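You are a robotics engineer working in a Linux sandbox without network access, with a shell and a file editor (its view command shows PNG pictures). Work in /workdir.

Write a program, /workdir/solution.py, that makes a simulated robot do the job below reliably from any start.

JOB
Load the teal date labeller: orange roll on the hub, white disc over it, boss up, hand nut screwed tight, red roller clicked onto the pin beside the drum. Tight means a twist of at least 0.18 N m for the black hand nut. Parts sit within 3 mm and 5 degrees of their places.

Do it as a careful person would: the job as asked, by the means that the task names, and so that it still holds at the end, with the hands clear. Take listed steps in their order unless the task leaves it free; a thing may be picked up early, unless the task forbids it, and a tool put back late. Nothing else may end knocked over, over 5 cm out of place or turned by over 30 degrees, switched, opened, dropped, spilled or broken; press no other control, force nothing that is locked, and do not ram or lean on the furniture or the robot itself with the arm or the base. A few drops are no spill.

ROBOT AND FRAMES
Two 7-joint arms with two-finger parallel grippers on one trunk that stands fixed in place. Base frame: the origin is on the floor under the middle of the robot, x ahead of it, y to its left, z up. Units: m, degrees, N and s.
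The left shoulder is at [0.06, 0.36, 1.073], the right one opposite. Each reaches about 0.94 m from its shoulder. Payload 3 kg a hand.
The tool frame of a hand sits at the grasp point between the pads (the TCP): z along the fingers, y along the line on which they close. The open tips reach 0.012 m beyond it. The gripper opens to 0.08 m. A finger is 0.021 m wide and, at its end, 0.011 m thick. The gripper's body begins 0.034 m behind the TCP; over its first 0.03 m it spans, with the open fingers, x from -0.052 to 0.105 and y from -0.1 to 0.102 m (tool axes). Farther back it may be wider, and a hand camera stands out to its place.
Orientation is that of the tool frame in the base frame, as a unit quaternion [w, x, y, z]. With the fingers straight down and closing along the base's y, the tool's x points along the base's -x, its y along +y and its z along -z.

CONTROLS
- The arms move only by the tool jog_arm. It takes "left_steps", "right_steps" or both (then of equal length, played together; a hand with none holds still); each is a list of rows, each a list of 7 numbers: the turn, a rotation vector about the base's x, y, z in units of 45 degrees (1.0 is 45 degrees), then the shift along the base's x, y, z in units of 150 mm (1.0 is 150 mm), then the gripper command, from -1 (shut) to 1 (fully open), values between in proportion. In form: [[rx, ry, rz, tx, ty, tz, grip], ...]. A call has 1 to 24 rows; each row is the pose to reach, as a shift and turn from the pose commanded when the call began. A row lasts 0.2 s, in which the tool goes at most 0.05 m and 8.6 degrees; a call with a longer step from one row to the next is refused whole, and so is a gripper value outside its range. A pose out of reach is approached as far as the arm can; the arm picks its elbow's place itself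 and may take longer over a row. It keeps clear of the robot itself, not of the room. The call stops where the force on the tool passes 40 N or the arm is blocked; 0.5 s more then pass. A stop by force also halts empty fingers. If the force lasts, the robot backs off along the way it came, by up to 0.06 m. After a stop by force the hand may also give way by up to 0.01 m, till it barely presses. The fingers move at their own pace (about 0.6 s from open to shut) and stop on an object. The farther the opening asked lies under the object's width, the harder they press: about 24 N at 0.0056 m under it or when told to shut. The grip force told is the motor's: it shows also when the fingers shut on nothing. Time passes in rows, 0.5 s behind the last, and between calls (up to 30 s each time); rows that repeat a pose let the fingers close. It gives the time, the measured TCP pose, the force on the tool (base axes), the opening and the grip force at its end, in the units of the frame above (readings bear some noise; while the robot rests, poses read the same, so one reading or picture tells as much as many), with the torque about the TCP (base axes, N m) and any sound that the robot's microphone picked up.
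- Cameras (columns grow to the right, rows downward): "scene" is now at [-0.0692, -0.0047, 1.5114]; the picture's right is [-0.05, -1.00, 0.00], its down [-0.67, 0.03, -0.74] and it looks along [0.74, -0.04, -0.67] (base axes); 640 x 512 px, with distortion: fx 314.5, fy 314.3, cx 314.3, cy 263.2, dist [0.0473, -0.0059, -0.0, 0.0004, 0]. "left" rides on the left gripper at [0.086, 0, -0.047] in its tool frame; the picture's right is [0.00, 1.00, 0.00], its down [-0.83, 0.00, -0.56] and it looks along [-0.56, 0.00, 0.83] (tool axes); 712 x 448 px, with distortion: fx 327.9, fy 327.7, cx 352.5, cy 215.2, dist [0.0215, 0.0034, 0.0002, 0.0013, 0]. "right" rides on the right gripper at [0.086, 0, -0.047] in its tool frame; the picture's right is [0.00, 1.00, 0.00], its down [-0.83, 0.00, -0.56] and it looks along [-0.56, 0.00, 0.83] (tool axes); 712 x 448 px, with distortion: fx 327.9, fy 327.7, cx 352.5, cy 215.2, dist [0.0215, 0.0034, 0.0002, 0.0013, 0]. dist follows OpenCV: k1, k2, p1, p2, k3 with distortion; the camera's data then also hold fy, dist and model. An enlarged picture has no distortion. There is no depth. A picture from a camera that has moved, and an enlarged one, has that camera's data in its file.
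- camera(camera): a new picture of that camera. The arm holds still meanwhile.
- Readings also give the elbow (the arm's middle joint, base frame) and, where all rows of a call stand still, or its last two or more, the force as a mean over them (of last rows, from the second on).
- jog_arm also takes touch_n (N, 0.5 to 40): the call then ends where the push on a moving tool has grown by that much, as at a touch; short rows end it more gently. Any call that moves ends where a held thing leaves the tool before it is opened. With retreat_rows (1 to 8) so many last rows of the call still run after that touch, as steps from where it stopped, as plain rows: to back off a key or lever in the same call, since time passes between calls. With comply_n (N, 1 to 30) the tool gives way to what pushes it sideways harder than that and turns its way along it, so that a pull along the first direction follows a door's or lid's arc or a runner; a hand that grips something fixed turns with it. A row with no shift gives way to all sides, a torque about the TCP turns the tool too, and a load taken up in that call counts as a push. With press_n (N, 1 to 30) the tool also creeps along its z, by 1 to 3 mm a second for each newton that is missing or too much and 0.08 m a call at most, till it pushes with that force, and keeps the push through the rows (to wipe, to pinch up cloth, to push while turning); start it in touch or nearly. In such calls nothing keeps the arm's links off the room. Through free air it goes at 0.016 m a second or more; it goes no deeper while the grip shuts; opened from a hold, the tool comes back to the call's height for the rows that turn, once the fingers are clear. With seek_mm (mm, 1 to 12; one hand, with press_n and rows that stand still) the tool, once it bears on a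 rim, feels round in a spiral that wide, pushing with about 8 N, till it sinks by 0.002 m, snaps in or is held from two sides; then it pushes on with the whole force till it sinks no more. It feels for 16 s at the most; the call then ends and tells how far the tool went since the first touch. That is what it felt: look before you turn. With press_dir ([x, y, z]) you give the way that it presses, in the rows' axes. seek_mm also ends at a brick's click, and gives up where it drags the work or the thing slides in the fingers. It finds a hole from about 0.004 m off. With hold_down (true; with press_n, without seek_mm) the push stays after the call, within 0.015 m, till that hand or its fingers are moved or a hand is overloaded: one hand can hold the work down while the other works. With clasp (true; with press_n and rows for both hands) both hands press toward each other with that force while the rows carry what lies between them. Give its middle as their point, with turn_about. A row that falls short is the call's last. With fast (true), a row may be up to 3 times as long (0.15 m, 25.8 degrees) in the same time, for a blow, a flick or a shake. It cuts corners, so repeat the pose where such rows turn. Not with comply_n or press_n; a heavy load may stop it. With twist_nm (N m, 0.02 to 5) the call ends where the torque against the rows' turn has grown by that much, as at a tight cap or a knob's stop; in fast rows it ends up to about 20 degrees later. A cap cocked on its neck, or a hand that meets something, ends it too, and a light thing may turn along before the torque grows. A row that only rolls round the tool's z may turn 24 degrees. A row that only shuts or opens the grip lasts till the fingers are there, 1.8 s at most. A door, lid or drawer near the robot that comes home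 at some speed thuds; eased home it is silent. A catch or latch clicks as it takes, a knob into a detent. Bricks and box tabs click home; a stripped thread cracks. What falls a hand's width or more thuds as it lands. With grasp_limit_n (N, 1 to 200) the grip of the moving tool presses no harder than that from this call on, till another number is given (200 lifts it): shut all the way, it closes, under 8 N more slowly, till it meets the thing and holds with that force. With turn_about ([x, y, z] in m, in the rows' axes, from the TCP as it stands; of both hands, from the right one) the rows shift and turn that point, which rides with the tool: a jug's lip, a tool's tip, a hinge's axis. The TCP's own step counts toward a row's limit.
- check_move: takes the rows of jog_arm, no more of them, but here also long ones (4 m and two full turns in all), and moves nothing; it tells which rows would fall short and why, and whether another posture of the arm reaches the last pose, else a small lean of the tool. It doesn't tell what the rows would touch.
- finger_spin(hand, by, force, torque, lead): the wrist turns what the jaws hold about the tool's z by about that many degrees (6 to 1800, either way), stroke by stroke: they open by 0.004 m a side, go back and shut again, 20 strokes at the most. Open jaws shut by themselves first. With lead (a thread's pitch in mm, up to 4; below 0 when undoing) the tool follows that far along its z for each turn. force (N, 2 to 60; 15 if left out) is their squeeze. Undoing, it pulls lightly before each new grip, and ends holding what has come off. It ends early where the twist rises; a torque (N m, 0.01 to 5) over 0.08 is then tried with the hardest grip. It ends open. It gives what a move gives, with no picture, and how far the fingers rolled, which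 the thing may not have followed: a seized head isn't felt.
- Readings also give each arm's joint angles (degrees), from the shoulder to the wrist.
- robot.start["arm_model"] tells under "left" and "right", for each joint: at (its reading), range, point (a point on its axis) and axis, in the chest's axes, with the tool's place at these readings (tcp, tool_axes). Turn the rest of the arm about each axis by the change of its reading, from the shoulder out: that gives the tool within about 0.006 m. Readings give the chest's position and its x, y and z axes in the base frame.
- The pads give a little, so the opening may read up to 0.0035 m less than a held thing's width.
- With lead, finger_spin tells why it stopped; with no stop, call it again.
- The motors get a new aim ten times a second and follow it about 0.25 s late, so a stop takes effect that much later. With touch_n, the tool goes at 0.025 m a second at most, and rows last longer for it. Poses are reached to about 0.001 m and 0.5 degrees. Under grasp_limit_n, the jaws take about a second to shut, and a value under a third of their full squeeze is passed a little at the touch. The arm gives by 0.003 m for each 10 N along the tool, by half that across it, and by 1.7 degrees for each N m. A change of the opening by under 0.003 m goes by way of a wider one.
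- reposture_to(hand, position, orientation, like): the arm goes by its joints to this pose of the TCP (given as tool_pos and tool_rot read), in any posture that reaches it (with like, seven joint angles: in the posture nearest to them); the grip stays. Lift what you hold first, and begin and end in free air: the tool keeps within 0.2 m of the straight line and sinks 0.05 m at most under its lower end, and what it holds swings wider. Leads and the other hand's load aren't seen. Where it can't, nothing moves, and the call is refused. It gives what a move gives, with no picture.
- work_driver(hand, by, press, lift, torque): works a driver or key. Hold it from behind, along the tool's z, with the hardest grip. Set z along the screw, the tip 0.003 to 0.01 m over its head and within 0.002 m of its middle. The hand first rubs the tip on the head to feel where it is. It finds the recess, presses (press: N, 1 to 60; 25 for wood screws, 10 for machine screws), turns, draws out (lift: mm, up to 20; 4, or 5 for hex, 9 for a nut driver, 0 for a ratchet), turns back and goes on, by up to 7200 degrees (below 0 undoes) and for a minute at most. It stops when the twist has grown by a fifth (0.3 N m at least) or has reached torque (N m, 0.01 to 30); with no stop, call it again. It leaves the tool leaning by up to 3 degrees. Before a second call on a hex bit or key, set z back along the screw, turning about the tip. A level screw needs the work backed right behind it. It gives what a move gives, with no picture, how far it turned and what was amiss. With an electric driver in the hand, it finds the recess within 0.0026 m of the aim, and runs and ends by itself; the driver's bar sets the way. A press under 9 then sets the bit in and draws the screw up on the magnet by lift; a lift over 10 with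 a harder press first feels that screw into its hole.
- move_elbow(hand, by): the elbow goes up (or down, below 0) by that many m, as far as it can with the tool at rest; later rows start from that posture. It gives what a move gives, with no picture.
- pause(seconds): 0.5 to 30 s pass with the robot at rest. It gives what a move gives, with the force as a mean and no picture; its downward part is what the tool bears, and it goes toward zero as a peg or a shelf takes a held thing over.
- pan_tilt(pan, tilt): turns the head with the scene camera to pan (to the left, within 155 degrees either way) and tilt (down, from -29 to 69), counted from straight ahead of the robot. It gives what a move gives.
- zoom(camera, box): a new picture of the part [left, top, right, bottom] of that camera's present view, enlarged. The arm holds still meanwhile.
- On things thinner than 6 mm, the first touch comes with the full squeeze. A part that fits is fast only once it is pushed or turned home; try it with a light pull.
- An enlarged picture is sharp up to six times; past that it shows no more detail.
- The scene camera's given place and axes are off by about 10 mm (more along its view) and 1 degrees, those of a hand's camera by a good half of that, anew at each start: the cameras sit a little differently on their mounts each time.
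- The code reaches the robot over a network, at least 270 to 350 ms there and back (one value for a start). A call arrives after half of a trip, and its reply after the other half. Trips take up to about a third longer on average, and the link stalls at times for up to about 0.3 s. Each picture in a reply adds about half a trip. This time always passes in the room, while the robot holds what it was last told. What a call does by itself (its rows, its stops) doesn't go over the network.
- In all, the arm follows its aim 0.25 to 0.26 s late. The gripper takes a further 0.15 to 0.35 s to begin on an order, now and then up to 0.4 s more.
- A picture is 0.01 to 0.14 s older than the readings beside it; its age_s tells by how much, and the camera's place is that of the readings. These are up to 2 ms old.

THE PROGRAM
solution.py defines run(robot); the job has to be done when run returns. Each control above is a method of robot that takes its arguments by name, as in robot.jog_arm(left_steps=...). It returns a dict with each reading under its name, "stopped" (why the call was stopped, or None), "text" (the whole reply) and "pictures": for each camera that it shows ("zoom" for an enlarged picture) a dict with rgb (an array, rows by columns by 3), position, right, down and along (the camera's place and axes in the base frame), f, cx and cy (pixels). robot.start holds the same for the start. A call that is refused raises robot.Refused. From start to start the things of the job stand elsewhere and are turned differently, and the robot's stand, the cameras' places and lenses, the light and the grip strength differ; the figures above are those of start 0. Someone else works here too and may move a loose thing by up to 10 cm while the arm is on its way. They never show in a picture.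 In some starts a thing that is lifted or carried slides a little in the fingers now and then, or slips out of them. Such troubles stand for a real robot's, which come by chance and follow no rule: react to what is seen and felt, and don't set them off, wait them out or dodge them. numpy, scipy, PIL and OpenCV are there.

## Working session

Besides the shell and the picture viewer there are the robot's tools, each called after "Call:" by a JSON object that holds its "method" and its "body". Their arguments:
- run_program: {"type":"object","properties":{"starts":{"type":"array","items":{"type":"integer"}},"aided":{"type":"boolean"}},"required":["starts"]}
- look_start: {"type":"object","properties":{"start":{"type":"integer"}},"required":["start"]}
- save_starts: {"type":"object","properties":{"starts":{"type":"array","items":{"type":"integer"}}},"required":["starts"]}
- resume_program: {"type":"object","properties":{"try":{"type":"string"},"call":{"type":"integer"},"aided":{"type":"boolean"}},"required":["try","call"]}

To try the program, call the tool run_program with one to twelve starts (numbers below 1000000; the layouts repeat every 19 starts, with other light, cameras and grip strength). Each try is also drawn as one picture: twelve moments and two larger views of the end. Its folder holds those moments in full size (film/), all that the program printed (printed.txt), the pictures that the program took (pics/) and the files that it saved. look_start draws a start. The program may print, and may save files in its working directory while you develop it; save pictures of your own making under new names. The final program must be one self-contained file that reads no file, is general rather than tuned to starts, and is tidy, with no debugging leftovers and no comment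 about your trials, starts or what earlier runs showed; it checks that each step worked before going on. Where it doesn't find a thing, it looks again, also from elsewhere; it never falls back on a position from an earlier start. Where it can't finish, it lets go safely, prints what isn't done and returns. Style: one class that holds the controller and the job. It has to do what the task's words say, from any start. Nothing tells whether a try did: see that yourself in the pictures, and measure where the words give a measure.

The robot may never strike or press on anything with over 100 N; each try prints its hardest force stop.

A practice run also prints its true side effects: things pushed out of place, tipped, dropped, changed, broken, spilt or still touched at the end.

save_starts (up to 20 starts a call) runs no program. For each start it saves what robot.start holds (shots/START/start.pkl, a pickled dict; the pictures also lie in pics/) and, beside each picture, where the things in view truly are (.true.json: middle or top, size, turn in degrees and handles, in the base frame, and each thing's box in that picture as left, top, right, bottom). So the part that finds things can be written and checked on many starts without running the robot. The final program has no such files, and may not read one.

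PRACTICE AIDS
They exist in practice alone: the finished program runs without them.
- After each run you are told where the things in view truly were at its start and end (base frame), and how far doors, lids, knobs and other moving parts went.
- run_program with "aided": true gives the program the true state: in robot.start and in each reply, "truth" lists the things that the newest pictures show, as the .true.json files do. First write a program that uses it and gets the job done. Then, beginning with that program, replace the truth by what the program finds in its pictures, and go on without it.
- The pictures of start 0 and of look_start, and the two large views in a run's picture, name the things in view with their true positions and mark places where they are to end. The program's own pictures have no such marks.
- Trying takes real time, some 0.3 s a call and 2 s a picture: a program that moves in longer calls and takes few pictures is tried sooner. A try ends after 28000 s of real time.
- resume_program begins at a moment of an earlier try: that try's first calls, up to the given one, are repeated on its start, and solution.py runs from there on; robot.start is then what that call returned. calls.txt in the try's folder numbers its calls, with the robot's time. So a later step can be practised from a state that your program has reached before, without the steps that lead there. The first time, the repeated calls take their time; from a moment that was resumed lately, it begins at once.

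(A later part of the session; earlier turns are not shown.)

View /workdir/tmp/m.png

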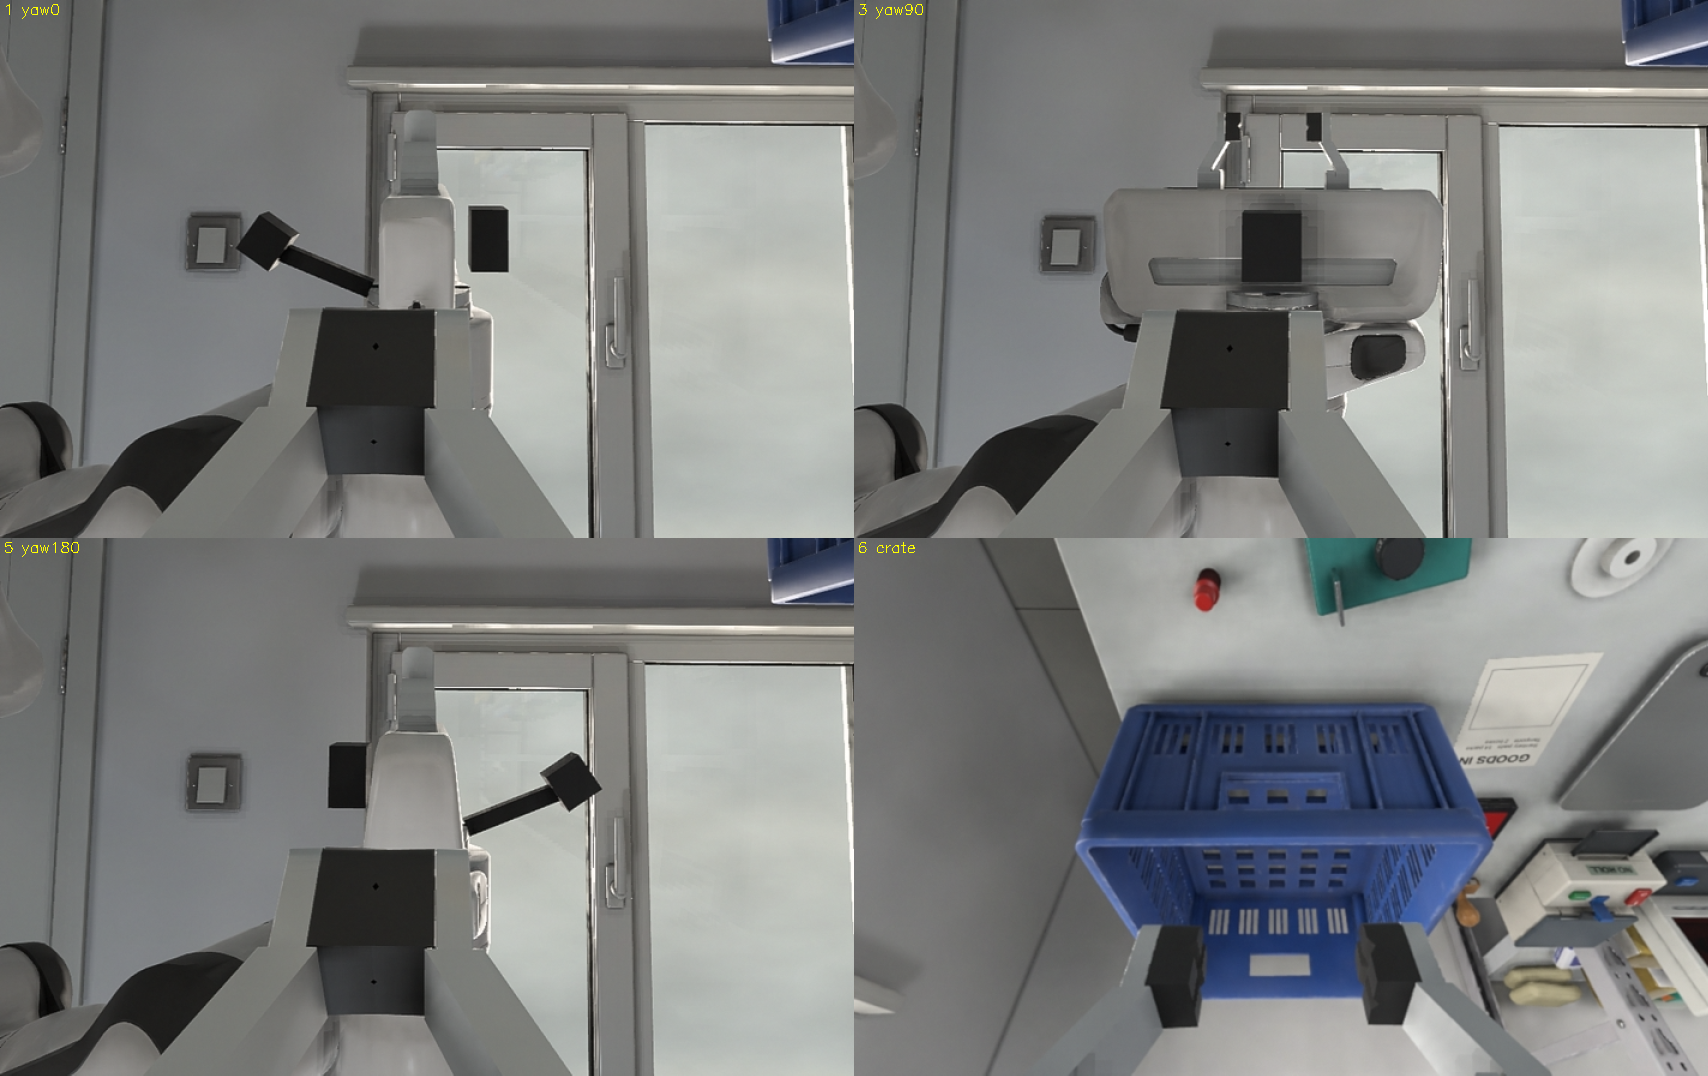

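```bash
cd /workdir; ls; ls runs; ls tmp; cat tmp/base.py; cat tmp/geo.py
```

```text
pics
runs
shots
solution.py
start0
tmp
002_start3
003_start0
004_start0
005_start0
006_start0
007_start0
008_start0
008_start11
008_start14
008_start3
009_start0
a1.py
a2.py
base.py
cal_0_left_given.pkl
cal_0_left_tcp.pkl
cal_0_right_given.pkl
cal_0_right_tcp.pkl
cal_11_left_given.pkl
cal_11_left_tcp.pkl
cal_11_right_given.pkl
cal_11_right_tcp.pkl
cal_14_left_given.pkl
cal_14_left_tcp.pkl
cal_14_right_given.pkl
cal_14_right_tcp.pkl
cal_3_left_given.pkl
cal_3_left_tcp.pkl
cal_3_right_given.pkl
cal_3_right_tcp.pkl
disc.png
discL.png
dump.py
e1.py
e2.py
e3.py
e4.py
e5.py
e6.py
e7.py
geo.py
geo2.py
geo3.py
geo4.py
geo5.py
lab.pkl
lst.py
m.png
m2.png
mm.py
mont.py
nut.png
reach.py
roll.png
rollL.png
roller.png
import numpy as np, cv2, pickle, time
from scipy.spatial.transform import Rotation as Rot
np.set_printoptions(precision=4, suppress=True, linewidth=200)
DOWN = Rot.from_quat([0,1,0,0])
def quat(q): return Rot.from_quat([q[1],q[2],q[3],q[0]])
def down(yaw, tilt=0.0):
    return Rot.from_euler('z',yaw,degrees=True)*DOWN*Rot.from_euler('y',tilt,degrees=True)
class B:
    def __init__(s, robot):
        s.r=robot; s.last=robot.start; s.log=[]
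        s.cmd={h:(np.array(s.last[h+'_tool_pos']),quat(s.last[h+'_tool_rot'])) for h in ('left','right')}
        s.grip={h:(1.0 if s.last[h+'_finger_gap']>0.07 else -1.0) for h in ('left','right')}
        s.truth={}
        s.take(s.last)
    def take(s,r):
        if 'left_tool_pos' in r: s.last=r
        for t in r.get('truth',[]) or []: s.truth[t['name']]=t
        return r
    def pose(s,h): return np.array(s.last[h+'_tool_pos']),quat(s.last[h+'_tool_rot'])
    def move(s,h,p=None,R=None,grip=None,step=0.04,hold=0,**kw):
        p0,R0=s.cmd[h]
        p=p0 if p is None else np.array(p,float); R=R0 if R is None else R
        if grip is not None: s.grip[h]=grip
        d=p-p0; w=(R*R0.inv()).as_rotvec(degrees=True)
        n=max(1,int(np.ceil(max(np.linalg.norm(d)/step,np.linalg.norm(w)/8))))
        done=0
        while done<n:
            k=min(24-hold,n-done)
            rows=[list(w*i/n/45)+list(d*i/n/0.15)+[s.grip[h]] for i in range(1,k+1)]
            done+=k
            if done==n: rows+= [rows[-1]]*hold
            r=s.take(s.r.jog_arm(**{h+'_steps':[[float(x) for x in q] for q in rows]},**kw))
            if r['stopped']: break
        s.cmd[h]=s.pose(h) if (r['stopped'] or 'press_n' in kw) else (p,R)
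        q,Q=s.pose(h)
        print('move',h,'t',r['time'],'err',(q-p)*1000,(Q*R.inv()).as_rotvec(degrees=True),'F',r[h+'_force'],'T',r[h+'_wrist_torque'],'gap',r[h+'_finger_gap'],r[h+'_grip_force'],'stopped',r['stopped'],{k:v for k,v in r.items() if k not in s.r.start and 'mean' not in k and 'allow' not in k and k!='truth'})
        return r
    def shot(s,h,tag=''):
        r=s.take(s.r.camera(camera=h)); s.log.append((tag,h,s.pose(h),r['pictures'][h])); return r['pictures'][h]
    def zoom(s,h,pic,P,half,tag=''):
        v=np.array(P)-pic['position']; z=v@pic['along']
        u=pic['cx']+pic['f']*(v@pic['right'])/z; w=pic['cy']+pic['f']*(v@pic['down'])/z
        a=pic['f']*half/z
        box=[int(u-a),int(w-a),int(u+a),int(w+a)]
        H,W=pic['rgb'].shape[:2]
        box=[max(0,box[0]),max(0,box[1]),min(W,box[2]),min(H,box[3])]
        r=s.take(s.r.zoom(camera=h,box=box)); z=r['pictures']['zoom']; s.log.append((tag,h,s.pose(h),z))
        return z
    def view(s,h,P,yaw,tilt=0,dist=0.2):
        R=down(yaw,tilt)
        p=np.array(P)-R.apply(np.array([0.086,0,-0.047])+dist*np.array([-0.5627,0,0.8267]))
        return s.move(h,p,R,hold=2)
    def save(s): pickle.dump(s.log,open('log.pkl','wb'))

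    def aim(s,h):
        p,R=s.pose(h)
        return dict(position=p+R.apply([0.086,0,-0.047]),right=R.apply([0,1,0]),down=R.apply([-0.8267,0,-0.5627]),along=R.apply([-0.5627,0,0.8267]),f=327.9,cx=352.5,cy=215.2,rgb=np.zeros((448,712,3)))
    def look(s,h,P,half,tag=''): return s.zoom(h,s.aim(h),P,half,tag)
    def exact(s,h,p,R):
        s.move(h,p,R,hold=2)
        for i in range(2):
            q,Q=s.pose(h); e=np.array(p)-q
            if np.linalg.norm(e[:2])<0.0002: break
            s.move(h,s.cmd[h][0]+e,hold=2)
    def rel(s,h,d,**kw): return s.move(h,s.cmd[h][0]+d,**kw)
import sys,json,glob; sys.path.insert(0,'tmp')
from base import *
from scipy.optimize import least_squares
from scipy.spatial import ConvexHull
from scipy.ndimage import map_coordinates, gaussian_filter1d
def lathe(prof,x=0,y=0,n=72,ph=0):
    a=np.arange(n)*2*np.pi/n+ph
    return np.vstack([np.c_[x+r*np.cos(a),y+r*np.sin(a),np.full(n,z)] for r,z in prof])/1000
def rounded(r,z0,z1,e):
    return [(r,z0)]+[(r-e+e*np.cos(t),z1-e+e*np.sin(t)) for t in np.linspace(0,np.pi/2,5)]
def slab(a,b,h,e):
    o=[]
    for sx in (1,-1):
        for sy in (1,-1):
            pr=rounded(e,e,h,e)+[(e*np.cos(t),e-e*np.sin(t)) for t in np.linspace(0,np.pi/2,5)[1:]]
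            o.append(lathe(pr,sx*(a-e),sy*(b-e),16))
    return np.vstack(o)
def load(run,k):
    f=glob.glob(f'{run}/pics/{k}_*.json')[0]; c=json.load(open(f))
    c['rgb']=cv2.imread(f[:-4]+'png')[...,::-1].astype(np.float32); c['k']=k
    c['C']=Rot.from_matrix(np.array([c['right'],c['down'],c['along']]).T).as_matrix(); c['p']=np.array(c['position'])
    return c
def campose(c,m): return c['p']+c['C']@m[:3], c['C']@Rot.from_rotvec(m[3:]).as_matrix()
def proj(c,m,X):
    p,C=campose(c,m); v=(X-p)@C
    return c['f']*v[:,:2]/v[:,2:]+[c['cx'],c['cy']]
def place(q,X): return Rot.from_euler('z',q[3]).apply(X)+q[:3]
def hidden(X,eye,eq):
    d=eye-X; num=-(X@eq[:,:3].T+eq[:,3]+0.0002); den=d@eq[:,:3].T
    with np.errstate(all='ignore'): t=num/den
    lo=np.where(den<0,t,0).max(1); hi=np.where(den>0,t,1).min(1)
    return lo<hi
def measure(c,m,q,pieces,R,gap=4):
    out=[]; W=[place(q,p[1]) for p in pieces]; eye=campose(c,m)[0]
    eqs=[np.unique(ConvexHull(w).equations.round(6),axis=0) if np.ptp(w[:,2])>1e-5 and p[3] else None for w,p in zip(W,pieces)]
    for k,(name,P,w,solid) in enumerate(pieces):
        if w is None: continue
        uv=proj(c,m,W[k]); h=ConvexHull(uv).vertices; h2=np.roll(h,-1)
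        seg=uv[h2]-uv[h]; L=np.linalg.norm(seg,axis=1); cum=np.r_[0,np.cumsum(L)]
        s=np.arange(0,cum[-1],gap); e=np.searchsorted(cum,s,'right')-1; t=((s-cum[e])/L[e])[:,None]
        i,j=h[e],h2[e]; X=W[k][i]*(1-t)+W[k][j]*t; u=proj(c,m,X); n=np.c_[seg[e,1],-seg[e,0]]/L[e,None]
        ok=(u>R+3).all(1)&(u<np.array([712,449])-R-4).all(1)
        for kk,eq in enumerate(eqs):
            if kk!=k and eq is not None: ok&=~hidden(X,eye,eq)
        if not ok.any(): continue
        i,j,t,u,n=i[ok],j[ok],t[ok],u[ok],n[ok]
        off=np.arange(-R-2,R+2.1,0.5); tg=np.c_[-n[:,1],n[:,0]]
        prof=0
        for a in (-1.5,0,1.5):
            g=u[:,None]+off[None,:,None]*n[:,None]+a*tg[:,None]
            prof=prof+np.stack([map_coordinates(c['rgb'][...,ch],[g[...,1],g[...,0]],order=1) for ch in range(3)],-1)/3
        D=-gaussian_filter1d(prof,1.5,axis=1,order=1)*2
        G=np.linalg.norm(D,axis=-1) if isinstance(w,str) else D@np.array(w,float)
        b=G[:,4:-4].argmax(1)+4; r=np.arange(len(b)); g0,g1,g2=G[r,b-1],G[r,b],G[r,b+1]
        good=(g1>2.5)&(g1>=g0)&(g1>=g2)
        d=off[b]+0.25*(g0-g2)/np.minimum(g0-2*g1+g2,-1e-6)
        out.append((k,i[good],j[good],t[good],(u+d[:,None]*n)[good],n[good],g1[good]))
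    return out
def fit(cams,model,dims,free,q,m,Rs,fixm=False,fixq=()):
    dims=dict(dims)
    for R in Rs:
        ms=[measure(c,m,q,model(dims),R) for c in cams]
        x0=np.r_[q,m,[dims[k]/1000 for k in free]]
        def res(x,split=False):
            d=dict(dims); d.update(zip(free,x[10:]*1000)); pcs=model(d); o=[]; nm=[]
            for c,M in zip(cams,ms):
                for k,i,j,t,u,n,g in M:
                    if len(i)==0: continue
                    X=place(x[:4],pcs[k][1][i]*(1-t)+pcs[k][1][j]*t)
                    o.append(((proj(c,x[4:10],X)-u)*n).sum(1)); nm.append((c['k'],pcs[k][0]))
            if split: return o,nm
            w=np.full(len(x),1.0); 
            if fixm: w[4:10]=1e7
            for a in fixq: w[a]=1e7
            return np.r_[np.concatenate(o),(x-x0)*w]
        s=least_squares(res,x0,x_scale=0.001,loss='cauchy',f_scale=max(0.5,R/6),max_nfev=10)
        q,m=s.x[:4],s.x[4:10]; dims.update(zip(free,s.x[10:]*1000))
    o,nm=res(s.x,True)
    for p in model(dims):
        r=[a for a,b in zip(o,nm) if b[1]==p[0]]
        if r: r=np.concatenate(r); print('  ',p[0],len(r),'med',np.median(r).round(2),'mad',np.median(abs(r)).round(2))
    print(q[:3]*1000,np.degrees(q[3]),m[:3]*1000,np.degrees(m[3:])); print({k:round(float(v),2) for k,v in dims.items()})
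    return q,m,dims,ms
def draw(cams,ms,m,q,pcs,out,cols=2,sc=1):
    ims=[]
    for c,M in zip(cams,ms):
        im=cv2.resize(c['rgb'][...,::-1].astype(np.uint8),None,fx=sc,fy=sc)
        for k,i,j,t,u,n,g in M:
            if len(i)==0: continue
            v=proj(c,m,place(q,pcs[k][1][i]*(1-t)+pcs[k][1][j]*t))
            for a,b in zip(u,v):
                cv2.circle(im,tuple(np.round((b+.5)*sc-.5).astype(int)),0,(0,255,255),-1)
                if np.linalg.norm(a-b)>1: cv2.circle(im,tuple(np.round((a+.5)*sc-.5).astype(int)),1,(0,0,255),-1)
        ims.append(im)
    while len(ims)%cols: ims.append(ims[0]*0)
    cv2.imwrite(out,np.vstack([np.hstack(ims[i:i+cols]) for i in range(0,len(ims),cols)]))
T=(-1,0.7,0.3); NT=(1,-0.7,-0.3)
def lab(d):
    return [('plate',slab(d['a'],d['b'],d['h'],d['e']),T,True),
      ('hub',lathe(rounded(d['hr'],d['h'],d['hh'],d['he']),d['hx'],d['hy']),NT,True),
      ('stud',lathe([(d['sr'],d['hh']),(d['sr'],d['sh']-d['sc']),(d['st'],d['sh'])],d['hx'],d['hy'],36),NT,True),
      ('drum',lathe(rounded(d['dr'],d['h'],d['dh'],d['de']),d['dx'],d['dy']),NT,True),
      ('post',lathe(rounded(d['gr'],d['h'],d['gh'],d['ge']),d['gx'],d['gy'],36),NT,True),
      ('pin',lathe(rounded(d['pr'],d['h'],d['ph'],d['pe']),d['px'],d['py'],36),NT,True)]
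if __name__=='__main__':
    cams=[load('runs/003_start0',k) for k in '005 011 017 023 029 006 007 012 013 018 019 024 025 030 031'.split()]
    d=dict(a=95,b=55,h=18,e=3,hr=12,hh=41,he=2,hx=-44,hy=0.6,sr=4,sh=74.5,sc=2,st=3,dr=14,dh=44,de=1.5,dx=61.2,dy=5.7,gr=4,gh=47.5,ge=1.5,gx=21.4,gy=-34.7,pr=3,ph=43.5,pe=1.5,px=36.85,py=23.5)
    q=np.array([0.634,-0.038,0.85,np.radians(14)]); m=np.r_[np.array([-2.3244,3.6505,-7.237])/1000,np.radians([1.2556,0.6328,0.31])]
    fr=[k for k in d if k not in('a','b','e','he','de','ge','pe','sc','st')]
    q,m,d,ms=fit(cams,lab,d,fr,q,m,[12,8,5],fixq=(2,))
    q,m,d,ms=fit(cams,lab,d,list(d),q,m,[4,3,2])
    pickle.dump((q,m,d),open('tmp/lab.pkl','wb'))
    draw(cams[:6],ms[:6],m,q,lab(d),'tmp/m.png')
```

```bash
cd /workdir; cat tmp/geo2.py; cat tmp/geo3.py; cat tmp/geo5.py; cat tmp/reach.py; cat tmp/lst.py; cat tmp/dump.py; cat tmp/mm.py
```

```text
from geo import *
q,m,d=pickle.load(open('tmp/lab.pkl','rb'))
L=lambda s:[load('runs/003_start0',k) for k in s.split()]
DK=(-.33,-.33,-.33)
def nut(d):
    return [('body',lathe([(d['r'],d['z0']),(d['r'],d['h'])],n=8),DK,True),('hole',lathe([(d['hr'],d['h'])],n=36),DK,False)]
def roller(d):
    return [('sleeve',lathe([(d['r'],0),(d['r'],d['z1'])]),DK,True),('flange',lathe([(d['fr'],d['z1']),(d['fr'],d['z2'])]),(0,-.5,-.5),True),('knob',lathe(rounded(d['kr'],d['z2'],d['h'],d['e'])),(0,-.5,-.5),True)]
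def roll(d):
    return [('body',lathe([(d['r'],0),(d['r'],d['h'])]),(.7,0,-.7),True),('core',lathe([(d['cr'],d['h'])]),DK,False)]
def disc(d):
    return [('flat',lathe([(d['r'],0),(d['r'],d['t'])]),None,True),('rim',lathe([(d['r'],d['t'])]),(.33,.33,.33),False),('boss',lathe([(d['br'],d['t']),(d['br'],d['h'])]),None,True),('top',lathe([(d['br'],d['h'])]),(.33,.33,.33),False),('hole',lathe([(d['hr'],d['h'])]),DK,False)]
off=np.array([0.0008,0.0013,0.0004,0])
allc=[];allm=[]
for name,mod,dd,qq,ks in (('nut',nut,dict(r=17,z0=3,h=17,hr=4.5),[0.658,-0.21,0.85,np.radians(68+22.5)],'034 005 017 023'),
   ('roller',roller,dict(r=9,z1=22,z2=25,fr=9.5,kr=7,h=40,e=2),[0.721,-0.152,0.85,0],'038 005 011 017 023 029'),
   ('roll',roll,dict(r=28,h=22,cr=14),[0.583,0.153,0.85,0],'011 029 023 005'),
   ('disc',disc,dict(r=31,t=3,br=12.5,h=16,hr=4.4),[0.704,0.151,0.85,0],'005 011 023 029')):
    print(name); cams=L(ks)
    q2,_,d2,ms=fit(cams,mod,dd,[],np.array(qq)+off,m,[10,6],fixm=True,fixq=(2,))
    q2,_,d2,ms=fit(cams,mod,dd,list(dd),q2,m,[6,4,3],fixm=True,fixq=(2,))
    draw(cams[:2],ms[:2],m,q2,mod(d2),f'tmp/{name}.png')
# left camera close views, scale only
m0=np.zeros(6)
for name,mod,dd,qq,ks in (('roll',roll,dict(r=28,h=22,cr=14),[0.583,0.153,0.85,0],'046'),('disc',disc,dict(r=31,t=3,br=12.5,h=16,hr=4.4),[0.704,0.151,0.85,0],'043')):
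    cams=L(ks)
    q2,_,d2,ms=fit(cams,mod,dd,[],np.array(qq),m0,[40,30,20,10,6],fixm=True)
    q2,_,d2,ms=fit(cams,mod,dd,[k for k in dd if k!='r'],q2,m0,[6,4,3],fixm=True)
    draw(cams[:1],ms[:1],m0,q2,mod(d2),f'tmp/{name}L.png',cols=1)
from geo import *
import geo
NOM=np.array([0.086,0,-0.047]); a=np.radians(34.22)
CN=np.array([[0,1,0],[-np.cos(a),0,-np.sin(a)],[-np.sin(a),0,np.cos(a)]]).T
def cams_of(run,h,mode,tag='cal'):
    o=[]
    for i,(t,hh,pose,p) in enumerate(pickle.load(open(run+'/log.pkl','rb'))):
        if hh!=h or t!=tag: continue
        c=dict(p); c['rgb']=p['rgb'].astype(np.float32); c['k']=i
        Cg=Rot.from_matrix(np.array([c['right'],c['down'],c['along']]).T).as_matrix()
        c['dp']=p['position']-pose[0]-pose[1].apply(NOM); c['dr']=Rot.from_matrix(Cg@(pose[1].as_matrix()@CN).T).as_rotvec(degrees=True); c['tcp']=pose[0]
        if mode=='given': c['C']=Cg; c['p']=np.array(c['position'])
        else: c['C']=pose[1].as_matrix()@CN; c['p']=pose[0]+pose[1].apply(NOM)
        o.append(c)
    return o
def slab2(a,b,z0,h,e):
    return slab(a,b,h-z0,e)+[0,0,z0/1000]
def lab2(d):
    p=lab(d); p[0]=('plate',slab2(d['a'],d['b'],d['z0'],d['h'],d['e']),T,True); return p
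D0=dict(a=95,b=55,z0=2,h=24,e=4,hr=12.5,hh=46,he=2.8,hx=-45,hy=0,sr=4,sh=74,sc=2.4,st=3.1,dr=14.1,dh=45.2,de=2,dx=60,dy=4,gr=4,gh=48.5,ge=3,gx=20,gy=-36,pr=3,ph=44.5,pe=2.9,px=36,py=22)
if __name__=='__main__':
  import io,contextlib
  for s in (0,3,11,14):
    run=f'runs/008_start{s}'; t=pickle.load(open(run+'/truth.pkl','rb'))['date labeller']; print('=====',s,t['centre'],t['yaw'])
    for h in ('left','right'):
        for c in cams_of(run,h,'tcp'): print('     ',c['tcp'],(c['dp']*1000).round(1),c['dr'].round(2))
        for mode in ('tcp','given'):
            cams=cams_of(run,h,mode); q=np.r_[t['centre'][:2],0.85,np.radians(t['yaw'])]
            with contextlib.redirect_stdout(io.StringIO()) as f:
                q,m,d,ms=fit(cams,lab2,D0,[],q,np.zeros(6),[40,30,20,12,8,5,3])
            L=f.getvalue().split('\n'); print(h,mode,L[6],'|',' '.join(l.split()[-1] for l in L[:6]))
            pickle.dump((q,m),open(f'tmp/cal_{s}_{h}_{mode}.pkl','wb'))
from geo3 import *
D1={'a': 94.7, 'b': 54.75, 'z0': 2.05, 'h': 23.85, 'e': 4.2, 'hr': 12.4, 'hh': 46.0, 'he': 2.8, 'hx': -45.0, 'hy': 0, 'sr': 4.03, 'sh': 74., 'sc': 2.5, 'st': 3.08, 'dr': 14.15, 'dh': 45.2, 'de': 2.0, 'dx': 60., 'dy': 4.0, 'gr': 4.0, 'gh': 48.4, 'ge': 3.1, 'gx': 20.0, 'gy': -36., 'pr': 3, 'ph': 44.4, 'pe': 3, 'px': 36., 'py': 22.}
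pcs=lab2(D1)
def pj(c,m,k,X):
    p,C=campose(c,m); v=(X-p)@C; v=v[:,:2]/v[:,2:]
    v=v*(1+k[0]+k[3]*(v**2).sum(1,keepdims=True))+k[1:3]
    return c['f']*v+[c['cx'],c['cy']]
if __name__=='__main__':
 for s in (0,3,11,14):
    run=f'runs/008_start{s}'
    for h in ('left','right'):
      q,m=pickle.load(open(f'tmp/cal_{s}_{h}_tcp.pkl','rb')); E=[]
      for c in cams_of(run,h,'tcp'):
        mm=m.copy()
        for R in (6,4,3,2):
            M=measure(c,mm,q,pcs,R,gap=3)
            X=np.vstack([pcs[k][1][i]*(1-t)+pcs[k][1][j]*t for k,i,j,t,u,n,g in M]); u=np.vstack([a[4] for a in M]); n=np.vstack([a[5] for a in M])
            mm=least_squares(lambda x:((proj(c,x,place(q,X))-u)*n).sum(1),mm,x_scale=1e-3,loss='cauchy',f_scale=0.3).x
        E.append((X,u,n))
      for mode in ('tcp','given'):
        cams=cams_of(run,h,mode)
        for name,w in (('none',[1e6]*4),('f',[0,1e6,1e6,1e6]),('all',[0]*4)):
            f=lambda x:np.concatenate([((pj(c,x[4:10],x[10:],place(x[:4],X))-u)*n).sum(1) for c,(X,u,n) in zip(cams,E)]+[x[10:]*w])
            r=least_squares(f,np.r_[q,m,0,0,0,0],x_scale=1e-3,loss='soft_l1',f_scale=0.5)
            x=r.x; print(s,h,mode,name,'mad %.2f rms %.2f'%(np.median(abs(r.fun)),np.sqrt(np.mean(np.minimum(r.fun**2,4)))),(x[:3]*1000).round(1),np.degrees(x[3]).round(2),(x[4:7]*1000).round(1),np.degrees(x[7:10]).round(2),(x[10:]*100).round(2))
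import json,numpy as np
S={'L':np.array([0.06,0.36]),'R':np.array([0.06,-0.36])}
for i in range(19):
    T={}
    for c in ('scene','left','right'):
        for t in json.load(open(f'shots/{i}/pics/000_{c}.true.json'))['things']: T[t['name']]=t
    L=T['date labeller']; a=np.radians(L['yaw']); R=np.array([[np.cos(a),-np.sin(a)],[np.sin(a),np.cos(a)]])
    P={'hub':L['centre'][:2]+R@[-.045,0],'pin':L['centre'][:2]+R@[.036,.022]}
    for k,n in (('roll','orange label roll'),('disc','white guide disc'),('nut','black hand nut'),('roller','red ink roller')): P[k]=np.array(T[n]['centre'][:2])
    print('%2d'%i,'  '.join(f"{k} "+'/'.join('%3d%s'%(1000*np.linalg.norm(p-S[h]),'*' if np.linalg.norm(p-S[h])>.795 else ' ') for h in 'LR') for k,p in P.items()), ' lab-frame', [tuple((1000*R.T@(P[k]-L['centre'][:2])).astype(int).tolist()) for k in ('roll','disc','nut','roller')])
import json,pickle,numpy as np
for i in range(19):
    T={}
    for c in ('scene','left','right'):
        for t in json.load(open(f'shots/{i}/pics/000_{c}.true.json'))['things']: T[t['name']]=t
    s=pickle.load(open(f'shots/{i}/start.pkl','rb'))
    print(i,s['left_tool_pos'],s['right_tool_pos'],s['left_tool_rot'],s['right_tool_rot'],s['head pan, tilt'], s['chest position'])
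    for k,t in T.items():
        if 'size' in t: print('    ',k,t['centre'],t['size'],t['yaw'],t['tilt'],t['foot_top_z'])
        else: print('    ',k,t['centre'])
    p=s['pictures']; print('    f',[ (c,p[c]['f'],p[c]['rgb'].shape) for c in p])
import pickle,sys,cv2,numpy as np
run,cols,sc=sys.argv[1],int(sys.argv[2]),float(sys.argv[3]); log=pickle.load(open(run+'/log.pkl','rb'))
sel=[int(a) for a in sys.argv[4:]] or range(len(log)); ims=[]
for i in sel:
    im=cv2.resize(log[i][3]['rgb'][:448,:,::-1],None,fx=sc,fy=sc,interpolation=cv2.INTER_AREA); cv2.putText(im,f'{i} {log[i][0]}',(3,14),0,0.5,(0,255,255),1); ims.append(im)
while len(ims)%cols: ims.append(ims[0]*0)
cv2.imwrite('tmp/m.png',np.vstack([np.hstack(ims[i:i+cols]) for i in range(0,len(ims),cols)]))
import cv2,numpy as np,sys,glob
# mm.py out cols scale files...
out,cols,sc=sys.argv[1],int(sys.argv[2]),float(sys.argv[3]); fs=sys.argv[4:]
ims=[]
for f in fs:
    im=cv2.imread(f); im=cv2.resize(im,None,fx=sc,fy=sc,interpolation=cv2.INTER_AREA if sc<1 else cv2.INTER_CUBIC)
    lab=f.split('/')[-1][:-4]
    if f.startswith('runs/'): lab=f.split('/')[1]+' '+lab
    cv2.putText(im,lab,(3,14),0,0.45,(0,255,255),1); ims.append(im)
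H=max(i.shape[0] for i in ims); W=max(i.shape[1] for i in ims)
rows=-(-len(ims)//cols); M=np.zeros((rows*H,cols*W,3),np.uint8)
for k,im in enumerate(ims): M[k//cols*H:k//cols*H+im.shape[0],k%cols*W:k%cols*W+im.shape[1]]=im
cv2.imwrite(out,M)
```

```bash
cd /workdir; python3 tmp/reach.py; python3 tmp/lst.py | head -60; python3 tmp/mm.py tmp/m.png 4 0.7 $(for i in 0 1 2 3 4 5 6 7 8 9 10 11; do echo shots/$i/pics/000_scene.png; done)
```

```text
 0 hub 669 /614   pin 706 /698   roll 562 /732   disc 677 /822*  nut 826*/616   roller 836*/692   lab-frame [(-3, 197), (113, 166), (-18, -172), (56, -131)]
 1 hub 686 /626   pin 752 /607   roll 544 /651   disc 663 /745   nut 787 /492   roller 865*/704   lab-frame [(-184, -82), (-182, 47), (165, -53), (68, 138)]
 2 hub 637 /719   pin 684 /677   roll 535 /798*  disc 662 /886*  nut 732 /593   roller 811*/700   lab-frame [(-199, -79), (-220, 47), (161, 14), (129, 120)]
 3 hub 707 /746   pin 769 /730   roll 655 /873*  disc 767 /908*  nut 664 /619   roller 828*/868*  lab-frame [(-236, 22), (-165, 117), (28, -103), (-45, 136)]
 4 hub 668 /687   pin 731 /667   roll 541 /685   disc 616 /797*  nut 649 /556   roller 764 /587   lab-frame [(-151, -85), (-204, 17), (49, -95), (138, -22)]
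 5 hub 919*/793   pin 836*/731   roll 674 /761   disc 780 /885*  nut 823*/585   roller 927*/696   lab-frame [(222, -82), (149, -190), (46, 188), (-60, 133)]
 6 hub 749 /631   pin 686 /653   roll 562 /698   disc 806*/776   nut 651 /567   roller 855*/758   lab-frame [(181, 88), (43, -117), (-9, 95), (-31, -134)]
 7 hub 694 /689   pin 623 /698   roll 551 /883*  disc 696 /902*  nut 703 /578   roller 581 /568   lab-frame [(290, -36), (161, -143), (-132, 91), (-17, 140)]
 8 hub 701 /721   pin 756 /693   roll 662 /803*  disc 790 /836*  nut 788 /615   roller 826*/784   lab-frame [(-169, 0), (-88, 110), (145, -8), (10, 111)]
 9 hub 714 /762   pin 671 /678   roll 598 /804*  disc 690 /901*  nut 696 /567   roller 835*/806*  lab-frame [(-19, -162), (-126, -167), (125, 122), (-113, 104)]
10 hub 621 /592   pin 692 /575   roll 533 /658   disc 728 /692   nut 567 /489   roller 845*/587   lab-frame [(-172, -13), (-26, 122), (-17, -105), (192, 77)]
11 hub 783 /807*  pin 763 /728   roll 623 /811*  disc 724 /915*  nut 775 /639   roller 895*/784   lab-frame [(-40, -195), (-150, -159), (135, 74), (5, 152)]
12 hub 726 /800*  pin 759 /754   roll 575 /908*  disc 677 /884*  nut 765 /650   roller 804*/708   lab-frame [(-267, -172), (-181, -50), (158, -5), (129, 45)]
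13 hub 677 /675   pin 746 /663   roll 598 /730   disc 666 /837*  nut 835*/630   roller 918*/742   lab-frame [(-170, -13), (-219, 83), (164, 20), (167, 134)]
14 hub 720 /644   pin 639 /631   roll 586 /751   disc 675 /827*  nut 764 /546   roller 847*/738   lab-frame [(171, -66), (138, -156), (-138, 101), (-138, -91)]
15 hub 724 /608   pin 786 /586   roll 547 /635   disc 633 /700   nut 651 /463   roller 898*/669   lab-frame [(-206, -117), (-213, -24), (17, -133), (76, 129)]
16 hub 689 /750   pin 745 /725   roll 604 /869*  disc 683 /845*  nut 648 /611   roller 823*/787   lab-frame [(-254, -30), (-157, 31), (51, -102), (52, 101)]
17 hub 713 /709   pin 653 /732   roll 618 /871*  disc 815*/852*  nut 755 /619   roller 822*/684   lab-frame [(219, -6), (-2, -138), (-169, 42), (-186, -31)]
18 hub 757 /712   pin 782 /792   roll 625 /828*  disc 795*/940*  nut 912*/751   roller 964*/815*  lab-frame [(43, 237), (177, 131), (-29, -166), (28, -196)]
0 [0.4944, 0.1954, 1.1759] [0.5662, -0.2772, 1.1371] [0.0, 0.0, 1.0, 0.0] [0.0, 0.0, 1.0, 0.0] [-2.9, 41.9] [0.0, 0.0002, 1.073]
     date labeller [0.634, -0.038, 0.887] [0.19, 0.11, 0.074] 14.0 0 [0.85, 0.924]
     orange label roll [0.583, 0.153, 0.861] [0.056, 0.056, 0.022] 45.0 0 [0.85, 0.872]
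     white guide disc [0.704, 0.151, 0.858] [0.062, 0.062, 0.016] -52.0 0 [0.85, 0.866]
     black hand nut [0.658, -0.21, 0.858] [0.032, 0.032, 0.017] 68.0 0 [0.85, 0.867]
     red ink roller [0.721, -0.152, 0.87] [0.019, 0.019, 0.04] -10.0 0 [0.85, 0.89]
     bench scale tare button [0.789, 0.275, 0.869]
    f [('scene', 314.5, (512, 640, 3)), ('right', 327.9, (448, 712, 3)), ('left', 327.9, (448, 712, 3))]
1 [0.5438, 0.1413, 1.1297] [0.4986, -0.263, 1.0992] [0.0, 0.0, 1.0, 0.0] [0.0, 0.0, 1.0, 0.0] [-3.3, 43.6] [-0.0001, 0.0001, 1.0731]
     date labeller [0.605, -0.1, 0.887] [0.19, 0.11, 0.074] -93.0 0 [0.85, 0.924]
     orange label roll [0.532, 0.089, 0.861] [0.056, 0.056, 0.022] 68.0 0 [0.85, 0.872]
     white guide disc [0.662, 0.08, 0.858] [0.062, 0.062, 0.016] -30.0 0 [0.85, 0.866]
     black hand nut [0.543, -0.262, 0.858] [0.032, 0.032, 0.017] -119.0 0 [0.85, 0.867]
     red ink roller [0.74, -0.176, 0.87] [0.019, 0.019, 0.04] -135.0 0 [0.85, 0.89]
     bench scale tare button [0.739, 0.175, 0.869]
     scale power switch [0.739, 0.288, 0.872]
     goods-in card [0.805, 0.045, 0.85] [0.1, 0.14, 0.001] -87.0 0 [0.85, 0.851]
     bench scale [0.825, 0.23, 0.859] [0.17, 0.22, 0.018] -90.0 0 [0.85, 0.868]
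    f [('scene', 293.2, (512, 640, 3)), ('right', 327.9, (448, 712, 3)), ('left', 327.9, (448, 712, 3))]
2 [0.4842, 0.2578, 1.1512] [0.5321, -0.1389, 1.1125] [0.0, 0.0, 1.0, 0.0] [0.0, 0.0, 1.0, 0.0] [1.1, 42.3] [-0.0002, 0.0001, 1.0732]
     date labeller [0.623, 0.033, 0.887] [0.19, 0.11, 0.074] -101.0 0 [0.85, 0.924]
     orange label roll [0.583, 0.244, 0.861] [0.056, 0.056, 0.022] -98.0 0 [0.85, 0.872]
     white guide disc [0.712, 0.24, 0.858] [0.062, 0.062, 0.016] 68.0 0 [0.85, 0.866]
     black hand nut [0.606, -0.128, 0.858] [0.032, 0.032, 0.017] 84.0 0 [0.85, 0.867]
     red ink roller [0.717, -0.117, 0.87] [0.019, 0.019, 0.04] 125.0 0 [0.85, 0.89]
     bench scale tare button [0.789, 0.325, 0.869]
    f [('scene', 255.7, (512, 640, 3)), ('right', 327.9, (448, 712, 3)), ('left', 327.9, (448, 712, 3))]
3 [0.5492, 0.2349, 1.1065] [0.5681, -0.2119, 1.0956] [0.0, 0.0, 1.0, 0.0] [0.0, 0.0, 1.0, 0.0] [7.6, 40.8] [-0.0001, -0.0, 1.0729]
     date labeller [0.693, -0.006, 0.887] [0.19, 0.11, 0.074] -87.0 0 [0.85, 0.924]
     orange label roll [0.703, 0.231, 0.861] [0.056, 0.056, 0.022] -132.0 0 [0.85, 0.872]
     white guide disc [0.802, 0.165, 0.858] [0.062, 0.062, 0.016] 104.0 1 [0.85, 0.867]
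     black hand nut [0.591, -0.04, 0.858] [0.032, 0.032, 0.017] 154.0 0 [0.85, 0.867]
     red ink roller [0.827, 0.047, 0.87] [0.019, 0.019, 0.04] -63.0 0 [0.85, 0.89]
     bench scale tare button [0.839, 0.325, 0.869]
     scale power switch [0.839, 0.438, 0.872]
     goods-in card [0.891, 0.212, 0.85] [0.1, 0.14, 0.001] -84.0 0 [0.85, 0.851]
    f [('scene', 327.5, (512, 640, 3)), ('right', 327.9, (448, 712, 3)), ('left', 327.9, (448, 712, 3))]
4 [0.5082, 0.2753, 1.1078] [0.5351, -0.1729, 1.1525] [0.0, 0.0, 1.0, 0.0] [0.0, 0.0, 1.0, 0.0] [-1.7, 44.2] [0.0, 0.0, 1.0729]
     date labeller [0.635, -0.027, 0.887] [0.19, 0.11, 0.074] -89.0 0 [0.85, 0.924]
     orange label roll [0.547, 0.123, 0.861] [0.056, 0.056, 0.022] 72.0 0 [0.85, 0.872]
     white guide disc [0.649, 0.178, 0.858] [0.062, 0.062, 0.016] -104.0 0 [0.85, 0.866]
     black hand nut [0.54, -0.078, 0.858] [0.032, 0.032, 0.017] 167.0 0 [0.85, 0.867]
     red ink roller [0.615, -0.166, 0.87] [0.019, 0.019, 0.04] -17.0 0 [0.85, 0.89]
     bench scale tare button [0.789, 0.275, 0.869]
     scale power switch [0.789, 0.388, 0.872]
     bench scale [0.875, 0.33, 0.859] [0.17, 0.22, 0.018] -90.0 0 [0.85, 0.868]
    f [('scene', 274.3, (512, 640, 3)), ('right', 327.9, (448, 712, 3)), ('left', 327.9, (448, 712, 3))]
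5 [0.565, 0.1573, 1.1471] [0.5306, -0.2771, 1.1447] [0.0, 0.0, 1.0, 0.0] [0.0, 0.0, 1.0, 0.0] [-4.8, 39.0] [-0.0001, 0.0001, 1.0727]
     date labeller [0.791, -0.121, 0.887] [0.19, 0.11, 0.074] 139.0 0 [0.85, 0.924]
     orange label roll [0.677, 0.087, 0.861] [0.056, 0.056, 0.022] 53.0 0 [0.85, 0.872]
     white guide disc [0.803, 0.121, 0.858] [0.062, 0.062, 0.016] -170.0 0 [0.85, 0.866]
     black hand nut [0.632, -0.233, 0.858] [0.032, 0.032, 0.017] 59.0 0 [0.85, 0.867]
     red ink roller [0.749, -0.261, 0.87] [0.019, 0.019, 0.04] 41.0 0 [0.85, 0.89]
     bench scale tare button [0.889, 0.225, 0.869]
    f [('scene', 234.6, (512, 640, 3)), ('right', 327.9, (448, 712, 3)), ('left', 327.9, (448, 712, 3))]
6 [0.5893, 0.2476, 1.1409] [0.4817, -0.2964, 1.1753] [0.0, 0.0, 1.0, 0.0] [0.0, 0.0, 1.0, 0.0] [3.4, 42.8] [0.0, -0.0002, 1.0729]
     date labeller [0.644, -0.068, 0.887] [0.19, 0.11, 0.074] 86.0 0 [0.85, 0.924]
     orange label roll [0.568, 0.119, 0.861] [0.056, 0.056, 0.022] 34.0 0 [0.85, 0.872]
     white guide disc [0.764, -0.033, 0.858] [0.062, 0.062, 0.016] 71.0 0 [0.85, 0.866]
     black hand nut [0.548, -0.071, 0.858] [0.032, 0.032, 0.017] 170.0 0 [0.85, 0.867]
```

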